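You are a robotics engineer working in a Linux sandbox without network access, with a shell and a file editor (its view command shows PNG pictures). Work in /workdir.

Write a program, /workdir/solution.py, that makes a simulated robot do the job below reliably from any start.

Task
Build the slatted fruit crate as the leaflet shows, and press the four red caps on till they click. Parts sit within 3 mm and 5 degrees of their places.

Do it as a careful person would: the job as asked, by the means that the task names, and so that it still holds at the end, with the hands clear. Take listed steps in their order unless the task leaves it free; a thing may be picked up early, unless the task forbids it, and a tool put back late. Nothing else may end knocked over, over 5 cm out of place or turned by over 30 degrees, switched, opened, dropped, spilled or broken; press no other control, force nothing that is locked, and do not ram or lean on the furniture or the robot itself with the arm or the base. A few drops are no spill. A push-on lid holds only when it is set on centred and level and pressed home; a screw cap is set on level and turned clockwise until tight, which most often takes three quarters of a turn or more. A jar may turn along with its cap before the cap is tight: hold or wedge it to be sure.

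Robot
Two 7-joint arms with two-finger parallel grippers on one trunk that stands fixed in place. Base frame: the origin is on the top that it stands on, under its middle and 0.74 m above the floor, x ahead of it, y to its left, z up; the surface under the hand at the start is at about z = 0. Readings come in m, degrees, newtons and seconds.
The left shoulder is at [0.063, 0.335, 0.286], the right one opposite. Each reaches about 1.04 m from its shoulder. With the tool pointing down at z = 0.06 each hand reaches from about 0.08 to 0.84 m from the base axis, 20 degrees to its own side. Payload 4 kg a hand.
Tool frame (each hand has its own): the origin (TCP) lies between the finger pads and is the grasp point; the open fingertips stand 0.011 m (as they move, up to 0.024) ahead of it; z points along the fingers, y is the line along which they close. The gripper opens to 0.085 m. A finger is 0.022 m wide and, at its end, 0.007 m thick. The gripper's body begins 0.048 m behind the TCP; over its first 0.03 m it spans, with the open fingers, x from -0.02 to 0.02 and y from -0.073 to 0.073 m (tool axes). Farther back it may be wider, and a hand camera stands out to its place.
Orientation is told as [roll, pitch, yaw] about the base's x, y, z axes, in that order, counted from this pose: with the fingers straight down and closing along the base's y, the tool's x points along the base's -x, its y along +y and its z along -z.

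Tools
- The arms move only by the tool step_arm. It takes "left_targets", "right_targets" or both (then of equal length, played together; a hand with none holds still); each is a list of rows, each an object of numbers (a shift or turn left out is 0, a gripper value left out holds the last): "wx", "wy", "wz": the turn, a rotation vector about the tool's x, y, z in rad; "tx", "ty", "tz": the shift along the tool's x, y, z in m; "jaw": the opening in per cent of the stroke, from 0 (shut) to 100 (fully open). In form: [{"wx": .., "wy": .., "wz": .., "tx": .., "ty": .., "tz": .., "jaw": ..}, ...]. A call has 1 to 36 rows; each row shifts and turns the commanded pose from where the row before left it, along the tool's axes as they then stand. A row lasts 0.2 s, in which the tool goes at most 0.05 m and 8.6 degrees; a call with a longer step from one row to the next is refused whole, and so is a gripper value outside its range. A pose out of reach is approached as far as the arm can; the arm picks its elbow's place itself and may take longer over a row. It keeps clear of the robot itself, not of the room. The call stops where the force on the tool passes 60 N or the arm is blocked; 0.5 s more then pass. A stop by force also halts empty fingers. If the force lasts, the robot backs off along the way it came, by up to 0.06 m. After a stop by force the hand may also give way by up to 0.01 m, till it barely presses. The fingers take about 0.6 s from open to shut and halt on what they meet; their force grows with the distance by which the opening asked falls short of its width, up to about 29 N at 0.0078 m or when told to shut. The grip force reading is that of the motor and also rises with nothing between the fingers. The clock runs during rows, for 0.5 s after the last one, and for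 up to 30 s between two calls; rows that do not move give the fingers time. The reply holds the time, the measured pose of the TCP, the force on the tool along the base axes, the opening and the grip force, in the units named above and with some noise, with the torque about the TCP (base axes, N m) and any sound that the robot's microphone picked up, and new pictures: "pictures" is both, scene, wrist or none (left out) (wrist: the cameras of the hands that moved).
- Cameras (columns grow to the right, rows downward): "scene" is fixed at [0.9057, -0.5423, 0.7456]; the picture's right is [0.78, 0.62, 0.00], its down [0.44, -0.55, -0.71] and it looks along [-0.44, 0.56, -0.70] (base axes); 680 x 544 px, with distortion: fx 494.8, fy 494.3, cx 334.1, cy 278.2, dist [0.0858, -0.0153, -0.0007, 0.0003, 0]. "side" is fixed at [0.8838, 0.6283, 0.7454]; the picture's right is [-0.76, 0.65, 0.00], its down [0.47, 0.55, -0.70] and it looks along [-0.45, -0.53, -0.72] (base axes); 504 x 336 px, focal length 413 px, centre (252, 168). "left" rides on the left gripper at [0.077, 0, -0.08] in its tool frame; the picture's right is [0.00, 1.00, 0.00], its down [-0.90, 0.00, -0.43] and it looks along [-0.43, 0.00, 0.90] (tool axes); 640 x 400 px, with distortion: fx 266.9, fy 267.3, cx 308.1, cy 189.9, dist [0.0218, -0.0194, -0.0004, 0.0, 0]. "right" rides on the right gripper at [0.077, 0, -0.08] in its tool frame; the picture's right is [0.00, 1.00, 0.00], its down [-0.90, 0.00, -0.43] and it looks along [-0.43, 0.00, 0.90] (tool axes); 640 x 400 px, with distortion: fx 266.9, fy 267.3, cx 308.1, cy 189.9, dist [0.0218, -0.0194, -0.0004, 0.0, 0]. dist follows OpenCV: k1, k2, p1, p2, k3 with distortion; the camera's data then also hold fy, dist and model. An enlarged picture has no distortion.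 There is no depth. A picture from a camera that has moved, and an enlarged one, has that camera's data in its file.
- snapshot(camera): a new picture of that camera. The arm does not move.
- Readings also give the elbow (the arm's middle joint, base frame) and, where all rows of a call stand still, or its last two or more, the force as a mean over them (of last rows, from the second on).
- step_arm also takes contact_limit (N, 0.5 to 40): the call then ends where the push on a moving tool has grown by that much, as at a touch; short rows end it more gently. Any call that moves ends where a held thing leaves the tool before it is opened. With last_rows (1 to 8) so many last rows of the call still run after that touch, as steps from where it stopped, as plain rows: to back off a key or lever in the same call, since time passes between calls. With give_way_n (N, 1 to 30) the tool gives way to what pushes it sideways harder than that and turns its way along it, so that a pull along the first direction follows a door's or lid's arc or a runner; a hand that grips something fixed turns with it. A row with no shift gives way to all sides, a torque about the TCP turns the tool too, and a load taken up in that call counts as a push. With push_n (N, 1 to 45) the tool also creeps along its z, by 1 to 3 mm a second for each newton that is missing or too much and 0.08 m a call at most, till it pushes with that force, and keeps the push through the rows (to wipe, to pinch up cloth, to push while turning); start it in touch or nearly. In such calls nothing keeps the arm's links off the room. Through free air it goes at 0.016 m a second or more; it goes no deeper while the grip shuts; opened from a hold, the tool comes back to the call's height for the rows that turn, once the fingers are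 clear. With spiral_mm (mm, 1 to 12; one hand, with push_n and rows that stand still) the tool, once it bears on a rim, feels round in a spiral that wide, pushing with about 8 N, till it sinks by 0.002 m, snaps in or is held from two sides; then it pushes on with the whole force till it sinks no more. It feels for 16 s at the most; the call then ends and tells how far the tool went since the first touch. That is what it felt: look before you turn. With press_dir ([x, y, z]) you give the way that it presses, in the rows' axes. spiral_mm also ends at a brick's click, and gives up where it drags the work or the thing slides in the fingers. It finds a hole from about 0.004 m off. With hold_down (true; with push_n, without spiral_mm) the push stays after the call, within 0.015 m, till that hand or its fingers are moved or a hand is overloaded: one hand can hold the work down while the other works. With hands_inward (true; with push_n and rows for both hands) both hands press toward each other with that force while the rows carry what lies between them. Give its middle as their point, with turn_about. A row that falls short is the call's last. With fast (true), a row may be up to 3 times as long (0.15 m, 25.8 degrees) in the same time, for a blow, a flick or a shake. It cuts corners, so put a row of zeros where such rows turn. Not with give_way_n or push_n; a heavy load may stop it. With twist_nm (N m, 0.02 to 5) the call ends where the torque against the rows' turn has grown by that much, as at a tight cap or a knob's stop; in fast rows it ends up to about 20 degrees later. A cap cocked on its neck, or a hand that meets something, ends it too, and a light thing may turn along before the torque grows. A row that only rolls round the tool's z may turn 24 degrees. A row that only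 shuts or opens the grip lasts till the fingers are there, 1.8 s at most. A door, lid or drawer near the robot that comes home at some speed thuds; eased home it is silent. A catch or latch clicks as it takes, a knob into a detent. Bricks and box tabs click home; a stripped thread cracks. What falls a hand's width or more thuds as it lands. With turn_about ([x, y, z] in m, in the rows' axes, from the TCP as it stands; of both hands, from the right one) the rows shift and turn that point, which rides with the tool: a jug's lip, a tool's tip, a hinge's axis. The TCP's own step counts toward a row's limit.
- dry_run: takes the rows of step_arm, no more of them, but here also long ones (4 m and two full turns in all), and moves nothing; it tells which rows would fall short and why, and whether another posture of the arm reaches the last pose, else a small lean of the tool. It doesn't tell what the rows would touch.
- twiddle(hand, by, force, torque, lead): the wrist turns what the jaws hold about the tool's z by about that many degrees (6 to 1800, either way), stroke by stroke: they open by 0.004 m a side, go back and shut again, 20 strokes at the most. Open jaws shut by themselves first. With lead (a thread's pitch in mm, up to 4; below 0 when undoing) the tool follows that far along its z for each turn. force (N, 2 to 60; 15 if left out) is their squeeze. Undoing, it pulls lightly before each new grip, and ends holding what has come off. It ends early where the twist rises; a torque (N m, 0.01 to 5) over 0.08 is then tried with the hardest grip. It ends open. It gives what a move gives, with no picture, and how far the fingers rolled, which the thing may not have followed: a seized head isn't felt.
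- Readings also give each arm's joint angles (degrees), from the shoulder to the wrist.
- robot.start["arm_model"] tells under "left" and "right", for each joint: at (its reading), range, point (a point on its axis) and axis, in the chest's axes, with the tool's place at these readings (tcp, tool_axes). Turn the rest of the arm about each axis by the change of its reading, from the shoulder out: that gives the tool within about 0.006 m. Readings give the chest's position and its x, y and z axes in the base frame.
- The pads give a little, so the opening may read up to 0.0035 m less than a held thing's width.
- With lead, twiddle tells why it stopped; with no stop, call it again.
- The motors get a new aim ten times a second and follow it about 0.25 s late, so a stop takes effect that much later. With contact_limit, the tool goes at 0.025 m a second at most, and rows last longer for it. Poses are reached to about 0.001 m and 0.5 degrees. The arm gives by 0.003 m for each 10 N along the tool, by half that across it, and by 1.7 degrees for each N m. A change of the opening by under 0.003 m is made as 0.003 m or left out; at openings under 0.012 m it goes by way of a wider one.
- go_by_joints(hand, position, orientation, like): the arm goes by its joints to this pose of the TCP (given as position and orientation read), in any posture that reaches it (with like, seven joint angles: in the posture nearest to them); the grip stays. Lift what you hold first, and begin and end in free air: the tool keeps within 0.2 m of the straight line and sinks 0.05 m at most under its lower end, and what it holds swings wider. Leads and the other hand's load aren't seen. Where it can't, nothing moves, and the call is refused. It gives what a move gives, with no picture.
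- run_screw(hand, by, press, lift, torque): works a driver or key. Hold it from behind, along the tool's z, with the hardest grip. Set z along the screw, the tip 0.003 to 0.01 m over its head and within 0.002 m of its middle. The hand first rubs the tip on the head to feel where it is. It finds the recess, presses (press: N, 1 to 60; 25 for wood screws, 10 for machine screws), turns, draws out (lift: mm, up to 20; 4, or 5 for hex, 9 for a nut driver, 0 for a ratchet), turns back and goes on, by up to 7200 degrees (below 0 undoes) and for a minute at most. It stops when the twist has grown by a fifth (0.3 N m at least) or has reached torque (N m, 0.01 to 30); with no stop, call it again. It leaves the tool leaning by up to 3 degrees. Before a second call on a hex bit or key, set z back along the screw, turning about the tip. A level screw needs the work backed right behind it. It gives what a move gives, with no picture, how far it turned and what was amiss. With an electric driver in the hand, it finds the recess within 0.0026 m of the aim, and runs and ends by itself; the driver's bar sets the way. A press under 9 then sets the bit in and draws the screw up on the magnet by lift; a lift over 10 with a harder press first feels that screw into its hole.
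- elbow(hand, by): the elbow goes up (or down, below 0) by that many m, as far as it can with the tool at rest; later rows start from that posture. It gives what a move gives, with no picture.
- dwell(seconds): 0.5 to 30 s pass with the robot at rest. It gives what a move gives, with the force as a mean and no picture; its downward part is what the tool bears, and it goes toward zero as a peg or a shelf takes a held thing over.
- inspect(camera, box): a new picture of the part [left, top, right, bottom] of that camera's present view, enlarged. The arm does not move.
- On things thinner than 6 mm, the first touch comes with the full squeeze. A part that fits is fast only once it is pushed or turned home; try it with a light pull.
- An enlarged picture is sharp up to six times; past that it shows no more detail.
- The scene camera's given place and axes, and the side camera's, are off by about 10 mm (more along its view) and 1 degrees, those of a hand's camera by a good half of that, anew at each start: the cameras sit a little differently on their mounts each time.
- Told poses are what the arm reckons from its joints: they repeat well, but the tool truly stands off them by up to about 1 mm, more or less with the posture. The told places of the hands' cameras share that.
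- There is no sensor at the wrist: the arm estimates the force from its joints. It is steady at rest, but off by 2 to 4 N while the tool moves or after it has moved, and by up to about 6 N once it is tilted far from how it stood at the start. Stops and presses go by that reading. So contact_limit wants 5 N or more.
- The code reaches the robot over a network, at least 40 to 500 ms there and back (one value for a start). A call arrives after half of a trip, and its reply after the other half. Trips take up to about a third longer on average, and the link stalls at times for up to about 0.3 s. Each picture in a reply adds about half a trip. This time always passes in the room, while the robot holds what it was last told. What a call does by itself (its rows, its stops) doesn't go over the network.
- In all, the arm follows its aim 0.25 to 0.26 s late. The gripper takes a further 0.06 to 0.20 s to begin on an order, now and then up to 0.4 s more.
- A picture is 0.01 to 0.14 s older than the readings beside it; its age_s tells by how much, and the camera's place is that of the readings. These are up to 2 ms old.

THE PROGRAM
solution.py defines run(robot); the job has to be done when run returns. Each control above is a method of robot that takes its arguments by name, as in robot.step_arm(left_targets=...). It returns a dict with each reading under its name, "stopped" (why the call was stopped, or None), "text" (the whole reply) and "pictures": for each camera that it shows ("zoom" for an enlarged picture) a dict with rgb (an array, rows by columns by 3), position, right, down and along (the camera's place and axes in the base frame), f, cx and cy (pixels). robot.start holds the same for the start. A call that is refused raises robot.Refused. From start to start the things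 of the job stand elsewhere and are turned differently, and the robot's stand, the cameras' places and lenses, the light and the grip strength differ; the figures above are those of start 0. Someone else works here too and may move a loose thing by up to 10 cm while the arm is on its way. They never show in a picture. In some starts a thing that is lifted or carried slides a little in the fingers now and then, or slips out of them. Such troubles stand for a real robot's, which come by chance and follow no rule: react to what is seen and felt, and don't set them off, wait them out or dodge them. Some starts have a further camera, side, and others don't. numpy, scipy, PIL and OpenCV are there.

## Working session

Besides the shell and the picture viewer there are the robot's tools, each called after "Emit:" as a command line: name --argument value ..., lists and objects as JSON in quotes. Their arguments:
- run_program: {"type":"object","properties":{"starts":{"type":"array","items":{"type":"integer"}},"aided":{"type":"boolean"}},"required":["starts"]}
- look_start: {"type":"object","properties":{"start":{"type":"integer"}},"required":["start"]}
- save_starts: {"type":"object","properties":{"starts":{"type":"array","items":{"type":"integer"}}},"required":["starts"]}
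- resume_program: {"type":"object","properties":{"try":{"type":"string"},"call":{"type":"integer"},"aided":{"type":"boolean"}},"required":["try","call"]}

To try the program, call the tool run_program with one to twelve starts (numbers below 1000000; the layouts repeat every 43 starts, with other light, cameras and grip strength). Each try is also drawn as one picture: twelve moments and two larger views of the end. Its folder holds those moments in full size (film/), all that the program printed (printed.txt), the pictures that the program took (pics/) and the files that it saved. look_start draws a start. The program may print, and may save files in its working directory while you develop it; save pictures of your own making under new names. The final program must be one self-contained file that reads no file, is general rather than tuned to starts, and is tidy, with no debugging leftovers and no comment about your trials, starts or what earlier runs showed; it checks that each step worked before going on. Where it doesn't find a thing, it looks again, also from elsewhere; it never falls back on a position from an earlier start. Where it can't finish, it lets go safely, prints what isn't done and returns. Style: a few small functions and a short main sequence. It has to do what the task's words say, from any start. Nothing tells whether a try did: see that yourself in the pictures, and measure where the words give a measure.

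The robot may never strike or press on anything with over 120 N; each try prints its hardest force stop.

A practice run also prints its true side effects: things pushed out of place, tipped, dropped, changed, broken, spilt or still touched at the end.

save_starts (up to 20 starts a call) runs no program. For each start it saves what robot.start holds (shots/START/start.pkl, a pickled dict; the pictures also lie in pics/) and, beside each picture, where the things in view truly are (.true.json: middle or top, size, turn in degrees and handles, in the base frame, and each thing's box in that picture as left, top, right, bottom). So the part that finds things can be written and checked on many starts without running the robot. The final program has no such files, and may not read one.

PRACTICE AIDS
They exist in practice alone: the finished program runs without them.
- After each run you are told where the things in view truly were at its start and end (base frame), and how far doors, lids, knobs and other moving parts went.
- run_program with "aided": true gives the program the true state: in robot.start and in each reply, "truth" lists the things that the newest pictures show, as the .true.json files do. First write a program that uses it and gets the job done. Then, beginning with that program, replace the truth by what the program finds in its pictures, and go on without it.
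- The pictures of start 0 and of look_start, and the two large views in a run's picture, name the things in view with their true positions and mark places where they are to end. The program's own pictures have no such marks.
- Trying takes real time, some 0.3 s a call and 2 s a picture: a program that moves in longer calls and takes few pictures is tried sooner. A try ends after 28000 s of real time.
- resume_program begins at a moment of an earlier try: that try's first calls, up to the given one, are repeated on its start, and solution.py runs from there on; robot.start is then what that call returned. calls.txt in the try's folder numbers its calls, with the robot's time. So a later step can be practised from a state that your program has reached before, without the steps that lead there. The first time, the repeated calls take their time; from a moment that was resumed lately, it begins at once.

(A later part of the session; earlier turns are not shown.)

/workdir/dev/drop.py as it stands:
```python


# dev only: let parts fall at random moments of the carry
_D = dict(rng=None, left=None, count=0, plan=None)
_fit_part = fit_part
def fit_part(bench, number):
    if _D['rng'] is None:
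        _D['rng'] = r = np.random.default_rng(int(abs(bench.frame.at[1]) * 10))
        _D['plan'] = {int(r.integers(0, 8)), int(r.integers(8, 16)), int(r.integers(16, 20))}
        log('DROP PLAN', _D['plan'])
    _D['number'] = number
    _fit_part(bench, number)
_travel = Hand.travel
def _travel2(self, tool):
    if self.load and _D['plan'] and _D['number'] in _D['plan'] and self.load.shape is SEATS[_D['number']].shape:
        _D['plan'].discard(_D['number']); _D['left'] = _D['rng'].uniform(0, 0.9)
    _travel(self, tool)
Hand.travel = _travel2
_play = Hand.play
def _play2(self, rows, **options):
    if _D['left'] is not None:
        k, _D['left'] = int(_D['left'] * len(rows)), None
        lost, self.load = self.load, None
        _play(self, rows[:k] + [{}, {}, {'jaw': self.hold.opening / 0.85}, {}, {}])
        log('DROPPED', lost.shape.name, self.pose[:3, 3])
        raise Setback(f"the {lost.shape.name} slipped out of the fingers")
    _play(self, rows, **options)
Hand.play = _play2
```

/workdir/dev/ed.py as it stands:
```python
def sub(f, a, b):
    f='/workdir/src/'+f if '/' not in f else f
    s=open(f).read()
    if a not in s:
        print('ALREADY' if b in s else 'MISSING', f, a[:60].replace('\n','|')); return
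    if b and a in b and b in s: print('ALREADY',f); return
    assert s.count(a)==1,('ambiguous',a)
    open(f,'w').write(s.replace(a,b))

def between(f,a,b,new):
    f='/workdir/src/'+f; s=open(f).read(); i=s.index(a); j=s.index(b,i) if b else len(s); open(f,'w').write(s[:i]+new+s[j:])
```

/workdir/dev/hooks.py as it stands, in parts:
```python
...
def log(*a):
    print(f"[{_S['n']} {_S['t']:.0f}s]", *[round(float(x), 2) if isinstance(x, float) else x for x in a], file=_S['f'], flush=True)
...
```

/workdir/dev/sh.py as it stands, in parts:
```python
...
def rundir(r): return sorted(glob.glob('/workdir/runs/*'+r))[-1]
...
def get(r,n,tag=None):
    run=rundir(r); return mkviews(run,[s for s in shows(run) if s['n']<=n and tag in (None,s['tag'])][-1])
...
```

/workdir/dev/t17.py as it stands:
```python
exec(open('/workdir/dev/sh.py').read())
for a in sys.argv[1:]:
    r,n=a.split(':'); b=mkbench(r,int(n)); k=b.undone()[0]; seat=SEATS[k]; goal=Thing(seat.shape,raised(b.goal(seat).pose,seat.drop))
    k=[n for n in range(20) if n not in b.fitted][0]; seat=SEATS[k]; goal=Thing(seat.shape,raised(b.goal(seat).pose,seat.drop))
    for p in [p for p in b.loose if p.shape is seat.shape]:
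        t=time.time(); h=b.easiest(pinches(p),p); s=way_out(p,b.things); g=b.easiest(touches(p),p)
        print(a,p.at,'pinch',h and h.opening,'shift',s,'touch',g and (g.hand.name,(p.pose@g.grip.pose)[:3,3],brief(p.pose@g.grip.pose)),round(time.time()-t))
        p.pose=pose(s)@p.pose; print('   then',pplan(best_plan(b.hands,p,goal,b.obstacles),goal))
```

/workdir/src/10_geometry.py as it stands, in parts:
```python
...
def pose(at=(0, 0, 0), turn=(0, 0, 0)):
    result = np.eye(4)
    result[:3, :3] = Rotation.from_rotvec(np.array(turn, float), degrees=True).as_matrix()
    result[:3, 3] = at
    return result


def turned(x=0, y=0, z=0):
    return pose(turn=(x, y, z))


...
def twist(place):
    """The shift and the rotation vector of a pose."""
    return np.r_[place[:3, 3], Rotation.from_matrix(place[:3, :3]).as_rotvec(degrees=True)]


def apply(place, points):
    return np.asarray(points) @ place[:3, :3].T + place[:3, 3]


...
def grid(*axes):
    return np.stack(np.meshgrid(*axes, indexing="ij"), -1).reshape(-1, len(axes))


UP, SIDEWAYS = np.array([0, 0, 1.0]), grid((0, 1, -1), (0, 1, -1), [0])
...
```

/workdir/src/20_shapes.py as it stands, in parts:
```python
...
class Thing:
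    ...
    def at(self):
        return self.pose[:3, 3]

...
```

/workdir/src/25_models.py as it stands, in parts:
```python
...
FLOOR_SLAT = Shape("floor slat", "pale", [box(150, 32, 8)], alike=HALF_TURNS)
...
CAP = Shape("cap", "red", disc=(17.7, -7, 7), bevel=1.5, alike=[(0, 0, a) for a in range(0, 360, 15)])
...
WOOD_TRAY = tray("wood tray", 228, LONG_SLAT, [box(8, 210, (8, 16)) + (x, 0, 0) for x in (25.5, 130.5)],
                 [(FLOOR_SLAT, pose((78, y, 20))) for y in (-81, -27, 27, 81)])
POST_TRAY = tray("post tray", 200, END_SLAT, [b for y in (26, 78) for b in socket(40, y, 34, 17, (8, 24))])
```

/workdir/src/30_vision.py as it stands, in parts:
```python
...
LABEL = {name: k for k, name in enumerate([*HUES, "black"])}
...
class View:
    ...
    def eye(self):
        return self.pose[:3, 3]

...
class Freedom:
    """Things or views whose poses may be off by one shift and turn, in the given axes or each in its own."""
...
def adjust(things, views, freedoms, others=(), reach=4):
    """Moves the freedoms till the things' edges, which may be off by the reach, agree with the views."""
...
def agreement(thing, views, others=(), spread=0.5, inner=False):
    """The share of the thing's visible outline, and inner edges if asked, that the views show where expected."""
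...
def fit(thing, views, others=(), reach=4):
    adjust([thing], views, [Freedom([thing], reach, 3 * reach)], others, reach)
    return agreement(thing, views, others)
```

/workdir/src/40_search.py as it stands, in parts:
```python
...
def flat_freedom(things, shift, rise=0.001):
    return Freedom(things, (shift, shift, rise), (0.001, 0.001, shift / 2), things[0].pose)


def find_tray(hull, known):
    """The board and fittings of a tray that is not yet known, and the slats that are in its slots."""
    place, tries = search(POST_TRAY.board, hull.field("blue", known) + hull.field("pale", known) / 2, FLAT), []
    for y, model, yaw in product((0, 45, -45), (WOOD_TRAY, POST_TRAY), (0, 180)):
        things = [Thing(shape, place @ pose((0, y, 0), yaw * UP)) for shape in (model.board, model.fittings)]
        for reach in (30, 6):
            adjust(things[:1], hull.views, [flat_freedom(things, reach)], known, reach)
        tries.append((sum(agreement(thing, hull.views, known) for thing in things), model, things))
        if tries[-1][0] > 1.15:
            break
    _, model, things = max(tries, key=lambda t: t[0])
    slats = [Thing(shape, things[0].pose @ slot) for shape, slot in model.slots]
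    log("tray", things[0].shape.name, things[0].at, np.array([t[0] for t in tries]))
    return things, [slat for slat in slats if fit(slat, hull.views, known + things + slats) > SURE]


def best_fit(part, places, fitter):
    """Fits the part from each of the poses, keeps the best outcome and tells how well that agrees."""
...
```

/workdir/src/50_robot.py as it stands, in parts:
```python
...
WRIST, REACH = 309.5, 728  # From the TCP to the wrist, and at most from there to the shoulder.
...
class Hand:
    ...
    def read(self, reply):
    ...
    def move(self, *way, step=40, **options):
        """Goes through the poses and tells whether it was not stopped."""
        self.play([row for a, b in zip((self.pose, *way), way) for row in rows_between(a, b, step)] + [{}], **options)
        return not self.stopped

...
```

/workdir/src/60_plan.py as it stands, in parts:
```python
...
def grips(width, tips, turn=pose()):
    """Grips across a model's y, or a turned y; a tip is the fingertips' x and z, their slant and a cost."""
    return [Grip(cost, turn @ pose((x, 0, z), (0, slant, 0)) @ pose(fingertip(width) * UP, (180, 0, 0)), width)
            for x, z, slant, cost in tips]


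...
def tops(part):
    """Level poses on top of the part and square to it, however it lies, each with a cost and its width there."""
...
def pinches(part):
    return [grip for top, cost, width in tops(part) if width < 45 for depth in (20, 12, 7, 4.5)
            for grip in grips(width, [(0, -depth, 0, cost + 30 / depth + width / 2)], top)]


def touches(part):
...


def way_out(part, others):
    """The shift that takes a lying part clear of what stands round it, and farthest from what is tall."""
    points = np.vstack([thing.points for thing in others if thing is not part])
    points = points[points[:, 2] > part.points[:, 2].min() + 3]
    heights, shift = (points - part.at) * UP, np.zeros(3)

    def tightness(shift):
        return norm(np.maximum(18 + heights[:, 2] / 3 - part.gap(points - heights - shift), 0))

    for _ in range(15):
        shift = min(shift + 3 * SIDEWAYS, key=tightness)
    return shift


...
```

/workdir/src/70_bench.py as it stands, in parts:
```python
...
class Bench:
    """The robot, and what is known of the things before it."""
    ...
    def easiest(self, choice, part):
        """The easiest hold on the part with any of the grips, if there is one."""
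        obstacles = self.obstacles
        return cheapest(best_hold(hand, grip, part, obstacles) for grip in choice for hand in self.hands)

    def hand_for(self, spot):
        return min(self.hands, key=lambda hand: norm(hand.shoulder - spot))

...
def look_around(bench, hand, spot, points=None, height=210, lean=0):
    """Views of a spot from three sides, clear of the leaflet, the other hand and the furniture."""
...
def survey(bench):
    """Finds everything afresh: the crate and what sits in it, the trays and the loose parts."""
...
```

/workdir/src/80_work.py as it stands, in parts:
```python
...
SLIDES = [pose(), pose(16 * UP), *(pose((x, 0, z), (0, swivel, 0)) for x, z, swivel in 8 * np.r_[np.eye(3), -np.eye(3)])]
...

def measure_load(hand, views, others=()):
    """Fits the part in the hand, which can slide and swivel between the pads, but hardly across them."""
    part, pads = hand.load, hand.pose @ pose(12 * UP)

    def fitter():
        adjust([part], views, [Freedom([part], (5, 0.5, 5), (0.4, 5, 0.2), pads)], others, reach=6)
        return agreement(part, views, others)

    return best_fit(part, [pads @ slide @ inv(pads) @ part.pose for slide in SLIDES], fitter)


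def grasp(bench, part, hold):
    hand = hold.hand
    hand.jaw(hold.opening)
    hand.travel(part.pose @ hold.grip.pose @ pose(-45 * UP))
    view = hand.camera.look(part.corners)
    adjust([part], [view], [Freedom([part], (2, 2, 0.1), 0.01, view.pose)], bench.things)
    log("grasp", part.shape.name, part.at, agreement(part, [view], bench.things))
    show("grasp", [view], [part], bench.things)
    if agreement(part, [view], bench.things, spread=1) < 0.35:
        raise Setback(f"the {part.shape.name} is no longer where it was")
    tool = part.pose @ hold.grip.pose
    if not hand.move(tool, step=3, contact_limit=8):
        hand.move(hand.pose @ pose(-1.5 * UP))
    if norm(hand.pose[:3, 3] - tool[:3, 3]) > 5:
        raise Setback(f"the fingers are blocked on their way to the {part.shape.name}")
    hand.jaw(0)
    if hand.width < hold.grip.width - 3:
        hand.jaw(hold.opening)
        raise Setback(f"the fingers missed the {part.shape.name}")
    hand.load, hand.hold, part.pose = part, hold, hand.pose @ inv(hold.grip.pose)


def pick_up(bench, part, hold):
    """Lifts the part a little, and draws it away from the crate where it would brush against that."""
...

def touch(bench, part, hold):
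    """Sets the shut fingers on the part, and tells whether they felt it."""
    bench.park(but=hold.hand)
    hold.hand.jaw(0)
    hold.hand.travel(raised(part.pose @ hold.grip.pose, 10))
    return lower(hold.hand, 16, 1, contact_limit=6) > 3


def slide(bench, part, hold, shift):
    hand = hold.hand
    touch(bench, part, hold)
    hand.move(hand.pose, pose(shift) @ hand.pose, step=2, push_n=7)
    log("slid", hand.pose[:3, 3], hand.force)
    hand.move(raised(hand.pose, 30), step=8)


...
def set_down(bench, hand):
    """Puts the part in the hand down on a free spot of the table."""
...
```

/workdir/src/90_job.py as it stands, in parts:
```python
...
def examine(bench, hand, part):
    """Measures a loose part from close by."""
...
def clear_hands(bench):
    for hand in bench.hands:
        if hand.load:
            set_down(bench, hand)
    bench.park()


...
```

```bash
cd /workdir && export OMP_NUM_THREADS=1; cat > /tmp/e5.py <<'EOF'
exec(open('/workdir/dev/ed.py').read())
between('60_plan.py','def touches(part):','def way_out(','''def touches(part):
    return [grip for top, cost, _ in tops(part) for lean in 15 * SIDEWAYS
            for grip in grips(0, [(0, norm(lean) / 6, 0, cost + norm(lean) / 5)], top @ turned(*lean))]


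''')
sub('60_plan.py','np.maximum(16 + heights','np.maximum(18 + heights')
EOF
python3 /tmp/e5.py; ./mk; python3 dev/t17.py 025_start24:1032 025_start63:1100 025_start29:183; grep -n "does not go" runs/025_start26/log.txt; grep -E "^\[(4[0-3][0-9]) " runs/025_start29/log.txt | grep -E "tray|MISSING|found"; cat dev/base2.py | head -30
```

```text
025_start24:1032 [ 479.22 -121.18   38.39] pinch None shift [36. 36.  0.] touch ('right', array([ 486.73, -114.53,   83.28]), '-3/21') 7
   then (19.0, array([515.22, -85.18,  38.39]), [('left', 48, 4.6, '2/4'), ('right', 48, 2.3, '17/11')])
025_start63:1100 [528.63 -36.62  26.31] pinch None shift [-45. -45.   0.] touch ('right', array([526.7, -44.1,  59.3]), '74/16') 24
   then (8.3, array([483.63, -81.62,  26.31]), [('right', 48, 6.0, '88/11'), ('right', 48, 2.3, '12/11')])
025_start29:183 [ 513.65 -140.89    4.4 ] pinch None shift [45. 12.  0.] touch ('right', array([ 513.65, -140.89,   32.87]), '88/0') 3
   then None
275:[558 1236s] SETBACK the long slat does not go into its seat
[428 1298s] tray wood tray [ 569.71 -274.65   -0.  ] [0.41 0.38 0.36 0.37 0.21 0.21 0.36 0.37 0.41 0.38 0.28 0.29]
[428 1298s] tray post tray [544.57 280.62  -0.  ] [0.54 0.6  0.74 1.16]
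[428 1298s] all found []
import numpy as np, cv2, pickle, time
from scipy.spatial.transform import Rotation
np.set_printoptions(precision=2,suppress=True,linewidth=200)
def pose(at=(0,0,0),turn=(0,0,0)):
    T=np.eye(4);T[:3,:3]=Rotation.from_rotvec(np.array(turn,float),degrees=True).as_matrix();T[:3,3]=at;return T
def turn_of(T): return Rotation.from_matrix(T[:3,:3]).as_rotvec(degrees=True)
inv=np.linalg.inv
DOWN=pose(turn=(180,0,0))
MOUNT=pose((77,0,-80),(0,-25.47,0))@pose(turn=(0,0,90))
def down(at,yaw,lean=(0,0)): return pose(at,(*lean,0))@pose(turn=(0,0,yaw))@DOWN
def coords(T):
    z=-T[:3,2]; ax=np.cross([0,0,1],z); s=np.linalg.norm(ax)
    lean=ax/max(s,1e-9)*np.degrees(np.arctan2(s,z[2]))
    x=pose(turn=-lean)[:3,:3]@T[:3,0]
    return np.r_[T[:3,3],(np.degrees(np.arctan2(x[1],x[0]))+165)%360-165,lean[:2]]
def campose(pic):
    T=np.eye(4);T[:3,:3]=Rotation.from_matrix(np.array([pic['right'],pic['down'],pic['along']]).T).as_matrix();T[:3,3]=1000*np.array(pic['position']);return T
def readpose(r,h):
    T=np.eye(4);T[:3,:3]=Rotation.from_euler('xyz',r[h+'_orientation'],degrees=True).as_matrix()@np.diag([-1.,1,-1]);T[:3,3]=1000*np.array(r[h+'_position']);return T
class Ex:
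    def __init__(s,robot): s.r=robot;s.last=robot.start;s.L=[]
    def tool(s,h): return readpose(s.last,h)
    def rows(s,way,step=45):
        out=[]
        for A,B in zip(way,way[1:]):
            a,b=coords(A),coords(B);n=int(max(1,np.ceil(np.linalg.norm((b-a)[:3])/step),np.ceil((abs(b[3]-a[3])+np.linalg.norm((b-a)[4:]))/8)))
            P=[down(c[:3],c[3],c[4:]) for c in np.linspace(a,b,n+1)]
            for p,q in zip(P,P[1:]):
                d=inv(p)@q;out.append(dict(zip(('wx','wy','wz','tx','ty','tz'),map(float,[*np.radians(turn_of(d)),*d[:3,3]/1000]))))
        return out
```

```bash
cd /workdir && export OMP_NUM_THREADS=1; W=150 ./L 025_start26 480 620 "check|line_up|recognise|tray|calib|scene|found|short" | awk 'NR<12 || !/sight|AGAIN/'; grep -h " tray " runs/025*/log.txt | awk '{m=0; for(i=NF;i>0 && $i!~/^\[/;i--){v=$i+0; if(v>m)m=v}; v=substr($i,2)+0; if(v>m)m=v; h[int(m*10)]++} END{for(b=0;b<20;b++) printf "%d:%d ",b,h[b]}'
```

```text
[481] plan 11 0.92 [('right', 18, ([474.37, -295.12, 47.9 ]), 90.01, ([-0. , -0.09])), ('right', 18, ([575.73, -6.65, 59.44]), 90.99, ([0., 0.]))]
[485] grasp long slat [474.57 -325.16 28.48] 0.99
[487] jaw right 6.0 [-0.7 0. 1. ]
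[492] sight long slat slip [1.07 -0.6 4.53 0.03 -3.11 0.02] [0.88 0.95 0.88 0.75]
[495] sight long slat slip [0.59 -0.5 1.07 0.04 -0.15 0.1 ] [0.9 0.93 0.88 0.81]
[495] AGAIN
[499] sight long slat slip [1.28 -0.75 6.72 0.08 -3.38 0.05] [0.91 0.94 0.89 0.77]
[502] sight long slat slip [0.66 -0.63 2.14 0.08 -0.38 0.14] [0.94 0.91 0.89 0.8 ]
[502] AGAIN
[506] sight long slat slip [0.5 -0.46 -0.63 0.07 0.71 0.18] [0.9 0.97 0.89 0.76]
[509] sight long slat slip [0.73 -0.57 2.26 0.07 -0.43 0.2 ] [0.9 0.93 0.84 0.75]
[558] SETBACK the long slat does not go into its seat
[558] set_down long slat [562.78 -528.68 23.16] 49.98
[561] lower 31 [0.59 0.51 0.11] [-0.6 0.4 1.8]
[598] plan 11 1.69 [('right', 18, ([509.35, -295.04, 47.72]), 89.99, ([0.1 , -0.19])), ('right', 18, ([576.6 , -66.5 , 59.44]), -89.09, ([-0., -0.]))]
[602] grasp long slat [509.73 -325.29 28.37] 0.99
[604] jaw right 6.0 [-0.8 -0.5 1.3]
0:0 1:0 2:0 3:1 4:2 5:0 6:1 7:3 8:8 9:10 10:25 11:31 12:27 13:38 14:32 15:2 16:0 17:0 18:0 19:0 
```

```bash
cd /workdir && export OMP_NUM_THREADS=1; grep -c AGAIN runs/02[35]*/log.txt | sed 's/runs\///; s/\/log.txt//' | tr '\n' ' '; C=2 S=0.9 python3 dev/sh.py 025_start26 499 502; W=120 ./L 025_start26 510 560 "check|line_up|AGAIN" | cut -d' ' -f1,6-
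```

```text
023_start13:0 023_start14:3 023_start15:1 023_start16:31 023_start17:0 023_start18:2 023_start19:0 023_start2:2 023_start20:0 023_start21:0 023_start22:0 023_start29:0 025_start23:0 025_start24:0 025_start25:0 025_start26:11 025_start27:0 025_start28:0 025_start29:0 025_start43:1 025_start53:0 025_start55:2 025_start56:0 025_start63:0 [513] [0.95 -0.62 3.26 0.09 -2.33 0.15] [0.89 0.93 0.87 0.76]
[516] [0.51 -0.53 -0.04 0.06 0.48 0.21] [0.91 0.92 0.85 0.77]
[520] [0.35 -0.47 -2.16 0.04 1.33 0.27] [0.89 0.95 0.88 0.76]
[523] [0.67 -0.52 1.09 0.02 0.01 0.25] [0.9 0.91 0.85 0.74]
[527] [0.44 -0.45 -1.14 -0.03 1.07 0.29] [0.91 0.96 0.86 0.73]
[530] [0.7 -0.54 1.09 -0.03 -0.18 0.28] [0.9 0.91 0.86 0.75]
[534] [0.76 -0.33 -0.17 -0.07 -2.39 0.14] [0.89 0.94 0.9 0.76]
[537] [0.83 -0.56 2.89 -0.04 -1.77 0.13] [0.94 0.91 0.85 0.79]
[541] [0.84 -0.68 3.73 0.04 -2.34 0.11] [0.92 0.96 0.86 0.73]
[544] [0.52 -0.59 0.12 0.04 0.31 0.2 ] [0.92 0.91 0.89 0.78]
[548] [0.46 -0.45 -0.65 -0.01 0.28 0.23] [0.91 0.95 0.83 0.74]
[551] [0.7 -0.58 1.71 0.01 -0.29 0.22] [0.93 0.91 0.83 0.74]
[555] [0.6 -0.47 0.06 -0. -1.17 0.21] [0.88 0.95 0.9 0.76]
[558] [0.46 -0.42 -0.56 -0.02 0.5 0.21] [0.91 0.91 0.85 0.73]
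[558] does not go into its seat
[558] -528.68 23.16] 49.98
```

View /workdir/v/a.png

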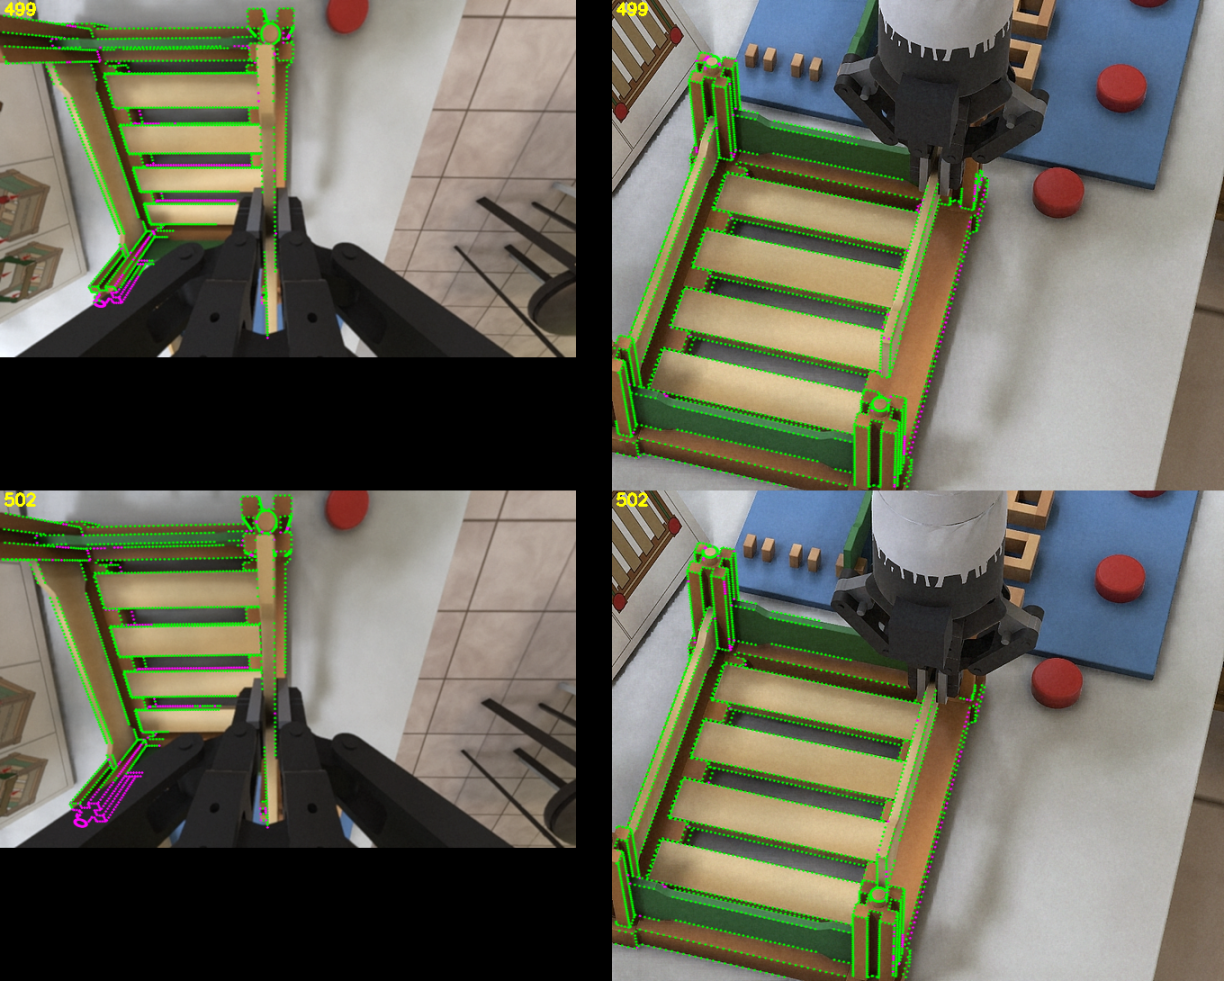

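```bash
cd /workdir && export OMP_NUM_THREADS=1; cat > /tmp/e6.py <<'EOF'
exec(open('/workdir/dev/ed.py').read())
between('80_work.py','def measure_load(','def grasp(','''def measure_load(hand, views, others=()):
    """Fits the part in the hand; it is taken to have slid or swivelled between the pads only if that fits better."""
    part, pads = hand.load, hand.pose @ pose(12 * UP)

    def fitter(swivel=5):
        adjust([part], views, [Freedom([part], (5, 0.5, 5), (0.4, swivel, 0.2), pads)], others, reach=6)
        return agreement(part, views, others)

    slid = [pads @ slide @ inv(pads) @ part.pose for slide in SLIDES]
    score, firm = fitter(swivel=0.5), part.pose
    if best_fit(part, slid, fitter) < score + 0.04:
        part.pose = firm
    return agreement(part, views, others)


''')
sub('40_search.py','''    for y, model, yaw in product((0, 45, -45), (WOOD_TRAY, POST_TRAY), (0, 180)):
        things = [Thing(shape, place @ pose((0, y, 0), yaw * UP))''','''    for shift, model, yaw in product(SIDEWAYS * (30, 45, 0), (WOOD_TRAY, POST_TRAY), (0, 180)):
        things = [Thing(shape, place @ pose(shift, yaw * UP))''')
EOF
python3 /tmp/e6.py; ./mk; cat > dev/t18.py <<'EOF'
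exec(open('/workdir/dev/sh.py').read())
import types
for a in sys.argv[1:]:
    r,lo,hi=a.split(':'); run=rundir(r); rel=None
    for l in open(run+'/log.txt'):
        if ' plan ' in l: rel=None
        if ' sight ' in l and int(lo)<=(n:=int(l.split()[0][1:]))<=int(hi):
            s=np.array(l.split('slip [')[1].split(']')[0].split(),float); V,T,O=get(r,n,'sight'); part=T[0]
            H=min(V[0].hands,key=lambda h:norm(h.at-part.at)).pose
            nom=inv(pose(s[:3],s[3:]))@inv(H)@part.pose
            part.pose=H@(nom if rel is None else rel)
            sc=measure_load(types.SimpleNamespace(load=part,pose=H),V,T+O); rel=inv(H)@part.pose
            print(n,part.shape.name,s[[0,2,4]],'->',twist(rel@inv(nom))[[0,2,4]],round(sc,2))
EOF
python3 dev/t18.py 025_start26:490:530 025_start27:225:380 025_start27:750:960; grep -h " sight " runs/02[35]*/log.txt runs/018*/log.txt | sed 's/\[ */[/2' | awk -F'[' '{split($3,a," "); if (a[1]^2>16 || a[3]^2>25 || a[5]^2>36) n++} END{print n, NR}'
```

```text
492 long slat [ 1.07  4.53 -3.11] -> [ 0.4  -2.96 -0.1 ] 0.92
495 long slat [ 0.59  1.07 -0.15] -> [ 0.36 -3.39 -0.12] 0.9
499 long slat [ 1.28  6.72 -3.38] -> [ 0.35 -3.64 -0.16] 0.9
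502 long slat [ 0.66  2.14 -0.38] -> [ 0.31 -4.01 -0.18] 0.88
506 long slat [ 0.5  -0.63  0.71] -> [ 0.29 -4.44 -0.21] 0.92
509 long slat [ 0.73  2.26 -0.43] -> [ 0.34 -4.13 -0.21] 0.92
513 long slat [ 0.95  3.26 -2.33] -> [ 0.23 -5.51 -0.24] 0.9
516 long slat [ 0.51 -0.04  0.48] -> [ 0.26 -5.12 -0.24] 0.89
520 long slat [ 0.35 -2.16  1.33] -> [ 0.21 -5.99 -0.3 ] 0.92
523 long slat [0.67 1.09 0.01] -> [ 0.29 -4.4  -0.27] 0.88
527 long slat [ 0.44 -1.14  1.07] -> [ 0.27 -4.97 -0.29] 0.91
530 long slat [ 0.7   1.09 -0.18] -> [ 0.29 -4.42 -0.29] 0.89
229 post [-0.3   0.27  0.1 ] -> [-0.28  0.27  0.08] 0.89
232 post [-0.53  0.45  0.19] -> [-0.51  0.45  0.16] 0.82
265 post [-0.48  0.15  0.19] -> [-0.34  0.08  0.03] 0.89
268 post [-0.72  0.35  0.46] -> [-0.51  0.22  0.19] 0.89
310 post [ 0.95 -1.36  0.38] -> [ 1.04 -1.36  0.27] 0.88
313 post [ 0.94 -1.27  0.37] -> [ 0.98 -1.27  0.31] 0.88
359 post [-0.31 -1.1   0.24] -> [-0.25 -1.1   0.16] 0.91
362 post [-0.41 -0.78  0.36] -> [-0.35 -0.75  0.26] 0.94
797 cap [-2.83  1.23  2.84] -> [-0.7   0.34  0.04] 0.66
800 cap [-2.09  1.05  1.51] -> [-1.66  1.06  0.09] 0.6
845 cap [0.21 1.38 0.65] -> [0.47 1.35 0.07] 0.82
848 cap [ 0.82  1.34 -0.7 ] -> [0.56 1.23 0.11] 0.87
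955 cap [-1.29 -2.98  4.9 ] -> [ 0.64 -2.58  0.03] 0.85
958 cap [-0.65 -2.78  3.29] -> [ 0.66 -2.67  0.06] 0.9
137 1710
```

```bash
cd /workdir && export OMP_NUM_THREADS=1; cat > /tmp/e7.py <<'EOF'
exec(open('/workdir/dev/ed.py').read())
sub('80_work.py','''    def fitter(swivel=5):
        adjust([part], views, [Freedom([part], (5, 0.5, 5), (0.4''','''    def fitter(sag=5, swivel=5):
        adjust([part], views, [Freedom([part], (5, 0.5, sag), (0.4''')
sub('80_work.py','fitter(swivel=0.5), part.pose','fitter(sag=0.7, swivel=60 / part.shape.bounds.max()), part.pose')
EOF
python3 /tmp/e7.py; ./mk; python3 dev/t18.py 025_start26:490:520 025_start27:750:960; grep " sight " runs/02[35]*/log.txt runs/018*/log.txt | sed 's/\[ */[/2' | awk -F'[' '{split($3,a," "); split($2,b," "); if (a[1]^2>16 || a[3]^2>25 || a[5]^2>36) if (!(seen[$1 b[4]]++)) printf "%s:%s %s %d %d %d; ", substr($1,6,11),b[1],b[4],a[1],a[3],a[5]}'
```

```text
492 long slat [ 1.07  4.53 -3.11] -> [ 0.55 -0.15 -0.14] 0.92
495 long slat [ 0.59  1.07 -0.15] -> [ 0.5  -0.19 -0.15] 0.93
499 long slat [ 1.28  6.72 -3.38] -> [ 0.53 -0.23 -0.18] 0.92
502 long slat [ 0.66  2.14 -0.38] -> [ 0.46 -0.26 -0.18] 0.92
506 long slat [ 0.5  -0.63  0.71] -> [ 0.5  -0.34 -0.21] 0.94
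509 long slat [ 0.73  2.26 -0.43] -> [ 0.59 -0.39 -0.23] 0.91
513 long slat [ 0.95  3.26 -2.33] -> [ 0.53 -0.48 -0.29] 0.92
516 long slat [ 0.51 -0.04  0.48] -> [ 0.52 -0.54 -0.29] 0.89
520 long slat [ 0.35 -2.16  1.33] -> [ 0.53 -0.65 -0.38] 0.93
797 cap [-2.83  1.23  2.84] -> [-2.11  0.97  1.43] 0.7
800 cap [-2.09  1.05  1.51] -> [-2.14  1.13  1.33] 0.59
845 cap [0.21 1.38 0.65] -> [ 1.38  0.74 -0.98] 0.79
848 cap [ 0.82  1.34 -0.7 ] -> [0.51 1.1  0.54] 0.87
955 cap [-1.29 -2.98  4.9 ] -> [-1.29 -2.98  4.9 ] 0.85
958 cap [-0.65 -2.78  3.29] -> [-0.9  -2.85  3.99] 0.91
023_start13:928 cap 2 0 -7; 023_start14:1001 cap 2 1 -6; 023_start15:749 cap 3 1 -6; 023_start16:320 floor 3 -7 0; 023_start17:783 cap -2 1 6; 023_start18:945 cap 3 1 -12; 023_start2/:827 cap 3 0 -6; 023_start20:631 long 0 15 3; 023_start20:1019 cap 1 0 -6; 025_start26:499 long 1 6 -3; 025_start29:461 floor 2 7 0; 025_start55:1053 cap -3 1 8; 018_start1/:516 green 0 12 0; 018_start10:279 post 0 7 0; 018_start12:368 green 0 6 0; 018_start12:665 cap 1 1 -7; 018_start3/:606 cap 3 1 -6; 018_start7/:604 cap 0 6 -4; 018_start8/:810 cap 2 0 -6; 018_start9/:384 long 0 12 0; 
```

```bash
cd /workdir && export OMP_NUM_THREADS=1; python3 dev/t18.py 023_start20:631:635 018_start1:516:520 018_start10:279:283 018_start12:368:372 018_start7:604:608 018_start9:384:388; W=170 ./L 025_start55 1039 1064 "check|recogn"
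```

```text
631 long slat [ 0.5  15.96  3.45] -> [ 0.5  15.95  3.45] 0.95
634 long slat [ 0.44 16.11  3.72] -> [ 0.54 15.82  3.49] 0.92
516 green slat [ 0.85 12.73 -0.18] -> [ 0.85 12.73 -0.18] 0.92
519 green slat [ 0.43 13.05 -0.11] -> [ 0.42 12.98 -0.12] 0.87
279 post [-0.4   7.61  0.25] -> [-0.4   7.61  0.25] 0.89
282 post [-0.44  8.14  0.12] -> [-0.44  8.03  0.17] 0.89
368 green slat [-0.82  6.87  0.72] -> [-0.82  6.87  0.72] 0.91
371 green slat [-0.67  6.62  0.61] -> [-0.66  6.67  0.61] 0.9
604 cap [-0.33  6.54 -4.08] -> [ 1.35  0.1  -0.25] 0.47
607 cap [-4.09  7.99  1.02] -> [-0.11  6.69 -4.08] 0.52
384 long slat [ 0.36 12.98 -0.15] -> [ 0.36 12.98 -0.15] 0.96
387 long slat [ 0.31 13.03 -0.12] -> [ 0.33 13.06 -0.13] 0.95
[1039] plan 18 8.18 [('left', 48, ([662.76, 353.68, 34.54]), 38.49, ([7.8, -9.9])), ('left', 48, ([663.78, -39.33, 127.84]), -36.99, ([-7.22, -9.58]))]
[1043] grasp cap [665.06 355.67 14.79] 0.79
[1045] jaw left 35.7 [0.1 -0.1 -1.6]
[1050] sight cap slip [-2.42 -0.2 2.37 0.03 2.58 0. ] [0.84 0.43 0.89 0.88]
[1053] sight cap slip [-3.84 -0.25 1.18 0.02 8.77 0. ] [0.83 0.71 0.91 0.91]
[1053] AGAIN
[1057] sight cap slip [-5.12 -0.44 -0.75 0.04 15.48 0. ] [0.81 0.71 0.9 0.91]
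[1060] sight cap slip [-4.78 -0.53 -0.4 0.03 13.88 0. ] [0.8 0.82 0.92 0.91]
[1060] AGAIN
[1062] short left [-3.43 0.19 -0.12 0.14 1.78 0.25] [667.15 -42.41 161.37] -37.05 [1.1 1.52]
[1063] short left [-4.11 0.45 -0.1 0.33 1.28 -0.25] [667.15 -42.41 161.37] -37.05 [1.1 1.52]
[1064] short left [-3.87 0.55 1.3 0.33 1.28 -0.25] [667.15 -42.41 161.37] -37.05 [1.1 1.52]
[1064] SETBACK the left arm did not get through
[1064] set_down cap [600.5 515.31 7.41] 35.19
```

```bash
cd /workdir && cat > dev/stop4.py <<'EOF'

Bench.undone = lambda self: [n for n in range(4) if n not in self.fitted]
EOF
./mk dev/drop.py dev/stop4.py
```

```text
(no output)
```

Emit:
run_program --starts '[28,29]'

```text
start 28: the program ran to its end; ended at 532 s after 203 calls; force stops 0; side effects: none; picture: runs/026_start28/film.png
truly, at the start (base frame, m): crate bottom frame middle [0.523, -0.037, 0.01], turned 87.0 degrees; floor slat middle [0.623, -0.406, 0.02], turned 90.0 degrees; corner post middle [0.585, 0.152, 0.062], turned 90.0 degrees; long side slat middle [0.51, -0.325, 0.028], turned 90.0 degrees; green end slat middle [0.51, 0.23, 0.028], turned 90.0 degrees; floor slat middle [0.623, -0.352, 0.02], turned 90.0 degrees; corner post middle [0.585, 0.204, 0.062], turned 90.0 degrees; long side slat middle [0.475, -0.325, 0.028], turned 90.0 degrees; green end slat middle [0.475, 0.23, 0.028], turned 90.0 degrees; floor slat middle [0.623, -0.298, 0.02], turned 90.0 degrees; corner post middle [0.681, 0.284, 0.021], turned 171.0 degrees; long side slat middle [0.44, -0.325, 0.028], turned 90.0 degrees; green end slat middle [0.44, 0.23, 0.028], turned 90.0 degrees; floor slat middle [0.623, -0.244, 0.02], turned 90.0 degrees; corner post middle [0.592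, 0.344, 0.052], turned -146.0 degrees; long side slat middle [0.405, -0.325, 0.028], turned 90.0 degrees
truly, at the end (base frame, m): crate bottom frame middle [0.523, -0.037, 0.01], turned 87.0 degrees; floor slat middle [0.526, 0.038, 0.016], turned 87.0 degrees; corner post middle [0.585, 0.152, 0.062], turned 90.0 degrees; long side slat middle [0.51, -0.325, 0.028], turned 90.0 degrees; green end slat middle [0.51, 0.23, 0.028], turned 90.0 degrees; floor slat middle [0.524, -0.012, 0.016], turned 87.0 degrees; corner post middle [0.585, 0.204, 0.062], turned 90.0 degrees; long side slat middle [0.475, -0.325, 0.028], turned 90.0 degrees; green end slat middle [0.475, 0.23, 0.028], turned 90.0 degrees; floor slat middle [0.522, -0.062, 0.016], turned 87.0 degrees; corner post middle [0.681, 0.284, 0.021], turned 171.0 degrees; long side slat middle [0.44, -0.325, 0.028], turned 90.0 degrees; green end slat middle [0.44, 0.23, 0.028], turned 90.0 degrees; floor slat middle [0.519, -0.112, 0.016], turned 87.0 degrees; corner post middle [0.592, 0.344, 0.052], turned -146.0 degrees; long side slat middle [0.405, -0.325, 0.028], turned 90.0 degrees
Setback: the floor slat slipped out of the fingers

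start 29: the program ran to its end; ended at 568 s after 213 calls; force stops 0; side effects: none; picture: runs/026_start29/film.png
truly, at the start (base frame, m): crate bottom frame middle [0.476, 0.03, 0.01], turned 91.0 degrees; floor slat middle [0.623, -0.356, 0.02], turned 90.0 degrees; corner post middle [0.619, 0.112, 0.013], turned 172.0 degrees; long side slat middle [0.51, -0.275, 0.028], turned 90.0 degrees; green end slat middle [0.51, 0.28, 0.028], turned 90.0 degrees; floor slat middle [0.623, -0.302, 0.02], turned 90.0 degrees; corner post middle [0.547, 0.251, 0.06], turned 3.0 degrees; long side slat middle [0.475, -0.275, 0.028], turned 90.0 degrees; green end slat middle [0.475, 0.28, 0.028], turned 90.0 degrees; floor slat middle [0.623, -0.248, 0.02], turned 90.0 degrees; corner post middle [0.739, 0.25, 0.013], turned 159.0 degrees; long side slat middle [0.44, -0.275, 0.028], turned 90.0 degrees; green end slat middle [0.44, 0.28, 0.028], turned 90.0 degrees; floor slat middle [0.623, -0.194, 0.02], turned 90.0 degrees; corner post middle [0.532, 0.45, 0.013], turned -65.0 degrees; long side slat middle [0.405, -0.275, 0.028], turned 90.0 degrees
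truly, at the end (base frame, m): crate bottom frame middle [0.476, 0.03, 0.01], turned 91.0 degrees; floor slat middle [0.477, -0.045, 0.016], turned 91.0 degrees; corner post middle [0.619, 0.112, 0.013], turned 172.0 degrees; long side slat middle [0.51, -0.275, 0.028], turned 90.0 degrees; green end slat middle [0.51, 0.28, 0.028], turned 90.0 degrees; floor slat middle [0.477, 0.005, 0.016], turned 91.0 degrees; corner post middle [0.547, 0.251, 0.06], turned 3.0 degrees; long side slat middle [0.475, -0.275, 0.028], turned 90.0 degrees; green end slat middle [0.475, 0.28, 0.028], turned 90.0 degrees; floor slat middle [0.476, 0.055, 0.016], turned 91.0 degrees; corner post middle [0.739, 0.25, 0.013], turned 159.0 degrees; long side slat middle [0.44, -0.275, 0.028], turned 90.0 degrees; green end slat middle [0.44, 0.28, 0.028], turned 90.0 degrees; floor slat middle [0.476, 0.105, 0.016], turned 90.0 degrees; corner post middle [0.532, 0.45, 0.013], turned -65.0 degrees; long side slat middle [0.405, -0.275, 0.028], turned 90.0 degrees
Setback: the floor slat slipped out of the fingers
```

```bash
cd /workdir && cat > dev/x4.py <<'EOF'

def run(robot):
    bench = Bench(robot); clear_hands(bench); survey(bench)
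    def trial(part, shift):
        examine(bench, bench.hand_for(part.at), part); before = part.pose.copy()
        hold = bench.easiest(touches(part), part)
        slide(bench, part, hold, np.array(shift))
        views = look_around(bench, hold.hand, part.at, apply(part.pose, grid(*(part.shape.bounds.T + (-40, 40)))))
        s = best_fit(part, [pose(k / 3 * np.array(shift)) @ before for k in range(4)], lambda: fit(part, views, bench.things, 8))
        print(part.shape.name, before[:3, 3], 'asked', shift, 'moved', part.at - before[:3, 3], round(s, 2))
    slats = sorted([p for p in bench.loose if p.shape is FLOOR_SLAT], key=lambda p: p.at[1])
    pick_up(bench, slats[3], bench.easiest(pinches(slats[3]), slats[3])); set_down(bench, [h for h in bench.hands if h.load][0])
    trial(slats[2], (0, 20, 0)); trial(slats[3], (-25, 0, 0)); trial(slats[3], (0, -20, 0))
    caps = [p for p in bench.loose if p.shape is CAP]
    for cap in (min(caps, key=lambda p: p.at[2]), max(caps, key=lambda p: p.at[2])):
        trial(cap, (-15, 0, 0))
EOF
./mk dev/x4.py
```

```text
(no output)
```

Emit:
run_program --starts '[20]'

```text
start 20: the program ran to its end; ended at 404 s after 143 calls; force stops 0; side effects: none; picture: runs/027_start20/film.png
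truly, at the start (base frame, m): crate bottom frame middle [0.488, -0.129, 0.01], turned 87.0 degrees; floor slat middle [0.623, -0.506, 0.02], turned 90.0 degrees; corner post middle [0.545, 0.086, 0.021], turned 177.0 degrees; long side slat middle [0.51, -0.425, 0.028], turned 90.0 degrees; green end slat middle [0.509, 0.13, 0.028], turned 90.0 degrees; floor slat middle [0.623, -0.452, 0.02], turned 90.0 degrees; corner post middle [0.536, 0.242, 0.052], turned 120.0 degrees; long side slat middle [0.475, -0.425, 0.028], turned 90.0 degrees; green end slat middle [0.475, 0.13, 0.028], turned 90.0 degrees; floor slat middle [0.623, -0.398, 0.02], turned 90.0 degrees; corner post middle [0.585, 0.156, 0.062], turned 90.0 degrees; long side slat middle [0.44, -0.425, 0.028], turned 90.0 degrees; green end slat middle [0.44, 0.13, 0.028], turned 90.0 degrees; floor slat middle [0.623, -0.344, 0.02], turned 90.0 degrees; corner post middle [0.585, 0.208, 0.062], turned 90.0 degrees; long side slat middle [0.405, -0.425, 0.028], turned 90.0 degrees
truly, at the end (base frame, m): crate bottom frame middle [0.488, -0.129, 0.01], turned 87.0 degrees; floor slat middle [0.623, -0.506, 0.02], turned 90.0 degrees; corner post middle [0.545, 0.086, 0.021], turned 177.0 degrees; long side slat middle [0.51, -0.425, 0.028], turned 90.0 degrees; green end slat middle [0.51, 0.13, 0.028], turned 90.0 degrees; floor slat middle [0.623, -0.452, 0.02], turned 90.0 degrees; corner post middle [0.536, 0.242, 0.052], turned 120.0 degrees; long side slat middle [0.475, -0.425, 0.028], turned 90.0 degrees; green end slat middle [0.475, 0.13, 0.028], turned 90.0 degrees; floor slat middle [0.623, -0.38, 0.02], turned 90.0 degrees; corner post middle [0.585, 0.156, 0.062], turned 90.0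 degrees; long side slat middle [0.44, -0.425, 0.028], turned 90.0 degrees; green end slat middle [0.44, 0.13, 0.028], turned 90.0 degrees; floor slat middle [0.406, -0.575, 0.004], turned 89.0 degrees; corner post middle [0.585, 0.208, 0.062], turned 90.0 degrees; long side slat middle [0.405, -0.425, 0.028], turned 90.0 degrees
floor slat [ 622.72 -398.04   20.36] asked (0, 20, 0) moved [ 0.18 17.99 -0.  ] 0.99
floor slat [ 489.73 -628.92    4.  ] asked (-25, 0, 0) moved [-24.03  -0.     0.07] 0.96
floor slat [ 465.55 -629.18    3.93] asked (0, -20, 0) moved [-0.03  0.06  0.01] 0.0
cap [702.36   9.41   6.65] asked (-15, 0, 0) moved [-12.93   0.34  -0.01] 0.89
cap [665.54 208.39  14.35] asked (-15, 0, 0) moved [-13.07  -0.48   0.09] 0.99
```

```bash
cd /workdir && ./L 027_start20 30 200 "recognise|tray|calib|short|scene|jaw|reply"
```

```text
[32] searched [6.05 -4.82 0. -0. -0. 0.67]
[32] all found []
[38] grasp floor slat [622.8 -344.32 20.17] 0.98
[41] set_down floor slat [488.11 -628.83 4.28] 35.29
[44] lower 31 [0.19 -0.41 -3.7 ] [0.7 0.7 2.6]
[57] lower 16 [0.22 0.19 -4.9 ] [-0.9 -0.3 3.7]
[58] slid [623.4 -379.9 47.8] [-1.4 -3.6 6.4]
[76] lower 16 [0.8 0.53 -5.7 ] [-0.6 0.8 4.4]
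[77] slid [466.5 -630. 31.6] [3.7 -0.4 7.1]
[95] lower 16 [-0.2 -0.1 -0.9] [-0.6 0.9 3. ]
[96] slid [466.7 -648.2 23.8] [-0.8 5. 7.3]
[115] lower 16 [3.26 0.18 -6.68] [-0.5 0.2 1.5]
[116] slid [686.4 8.8 40.4] [3.6 -0.2 8.8]
[134] lower 16 [0.28 -0.19 -6.7 ] [-0.5 -0.1 1.5]
[135] slid [653.8 208. 46.3] [2.7 1. 7. ]
[143] end 590 real s; cpu 90
```

```bash
cd /workdir && cat > /tmp/e8.py <<'EOF'
exec(open('/workdir/dev/ed.py').read())
sub('80_work.py','''    touch(bench, part, hold)
    hand.move(hand.pose, pose(shift) @ hand.pose, step=2, push_n=7)
''','''    if touch(bench, part, hold):
        hand.move(hand.pose, pose(shift) @ hand.pose, step=2, push_n=7)
''')
EOF
python3 /tmp/e8.py; cat > fin <<'EOF'
#!/bin/bash
# the final program: the sources without their log and show lines
cd /workdir; out=${1:-solution.py}; cat src/*.py | grep -Ev '^\s+(log|show)\(' > $out; python3 dev/names.py $out; python3 -m py_compile $out; rm -rf __pycache__; wc -l $out; awk 'length>120 {print FILENAME": "FNR": "$0}' $out
EOF
chmod +x fin; ./fin /tmp/final.py; cat dev/names.py
```

```text
1350 /tmp/final.py
/tmp/final.py: 238: LOOK_ALIKE = {POST: [turned(z=30), turned(z=60), pose(10 * UP), pose(-10 * UP), *(pose(z * UP, (180, 0, 0)) for z in (-9, 12, 3))],
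/tmp/final.py: 436: FLAT, UPRIGHT, ANYHOW = np.array([[(1, 1, 0), (0, 0, 1)], [(1, 1, 1), (0, 0, 1)], np.ones((2, 3))])  # Free shifts, turns.
/tmp/final.py: 464:             votes[view] = np.dstack([own & ~explained, own & explained, labels != LABEL["black"], ~own & (labels <= LABEL["blue"])])
/tmp/final.py: 717:         return (norm(lean) / 15) ** 2 + (yaw / 110) ** 4 + (roll / 120) ** 4 + 2 * (norm(out) / REACH) ** 40 + 5 * failed
/tmp/final.py: 1067: SLIDES = [pose(), pose(16 * UP), *(pose((x, 0, z), (0, swivel, 0)) for x, z, swivel in 8 * np.r_[np.eye(3), -np.eye(3)])]
/tmp/final.py: 1183:     adjust(bench.crate, views, [flat_freedom(bench.crate, 1, 0.5), Freedom(views[1:], (2, 2, 0.5), 0.01), *posts], bench.things, 3)
import sys,symtable,builtins,runpy
src=open(sys.argv[1]).read(); g=runpy.run_path(sys.argv[1])
def walk(t):
    for s in t.get_symbols():
        if t.get_name()!='top' and s.is_global() and s.is_referenced() and s.get_name() not in g and not hasattr(builtins,s.get_name()): print('undefined',s.get_name(),'in',t.get_name())
    for c in t.get_children(): walk(c)
walk(symtable.symtable(src,'s','exec'))
```

```bash
cd /workdir && cat > /tmp/e9.py <<'EOF'
exec(open('/workdir/dev/ed.py').read())
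sub('25_models.py','pose(-10 * UP), *(pose(z * UP, (180','pose(-10 * UP),\n                     *(pose(z * UP, (180')
sub('40_search.py','''FLAT, UPRIGHT, ANYHOW = np.array([[(1, 1, 0), (0, 0, 1)], [(1, 1, 1), (0, 0, 1)], np.ones((2, 3))])  # Free shifts, turns.
''','''# Ways in which a thing may stand: the axes along which, and those about which, it is free.
FLAT, UPRIGHT, ANYHOW = np.array([[(1, 1, 0), (0, 0, 1)], [(1, 1, 1), (0, 0, 1)], [(1, 1, 1), (1, 1, 1)]])
''')
sub('40_search.py','''            votes[view] = np.dstack([own & ~explained, own & explained, labels != LABEL["black"], ~own & (labels <= LABEL["blue"])])
''','''            ground = ~own & np.isin(labels, (LABEL["table"], LABEL["blue"]))
            votes[view] = np.dstack([own & ~explained, own & explained, labels != LABEL["black"], ground])
''')
sub('50_robot.py','''        return (norm(lean) / 15) ** 2 + (yaw / 110) ** 4 + (roll / 120) ** 4 + 2 * (norm(out) / REACH) ** 40 + 5 * failed
''','''        wrist = (norm(lean) / 15) ** 2 + (yaw / 110) ** 4 + (roll / 120) ** 4
        return wrist + 2 * (norm(out) / REACH) ** 40 + 5 * failed
''')
sub('80_work.py','''SLIDES = [pose(), pose(16 * UP), *(pose((x, 0, z), (0, swivel, 0)) for x, z, swivel in 8 * np.r_[np.eye(3), -np.eye(3)])]
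''','''SLIDES = [*(pose(z * UP) for z in (0, 8, -8, 16)), pose((8, 0, 0)), pose((-8, 0, 0)), turned(y=8), turned(y=-8)]
''')
sub('80_work.py','''    adjust(bench.crate, views, [flat_freedom(bench.crate, 1, 0.5), Freedom(views[1:], (2, 2, 0.5), 0.01), *posts], bench.things, 3)
''','''    scene = Freedom(views[1:], (2, 2, 0.5), 0.01)
    adjust(bench.crate, views, [flat_freedom(bench.crate, 1, 0.5), scene, *posts], bench.things, reach=3)
''')
EOF
python3 /tmp/e9.py; ./fin /tmp/final.py; sed 's/_D\[.plan.\] = {int(r.integers(0, 8)).*/_D["plan"] = {int(r.choice([0,1,2,3,4,5,6,7,9,11,13,15,16,17,18,19,16,17,18,19]))}/' dev/drop.py > dev/drop1.py; grep '"plan"' dev/drop1.py; ./mk dev/drop1.py
```

```text
1355 /tmp/final.py
        _D["plan"] = {int(r.choice([0,1,2,3,4,5,6,7,9,11,13,15,16,17,18,19,16,17,18,19]))}
```

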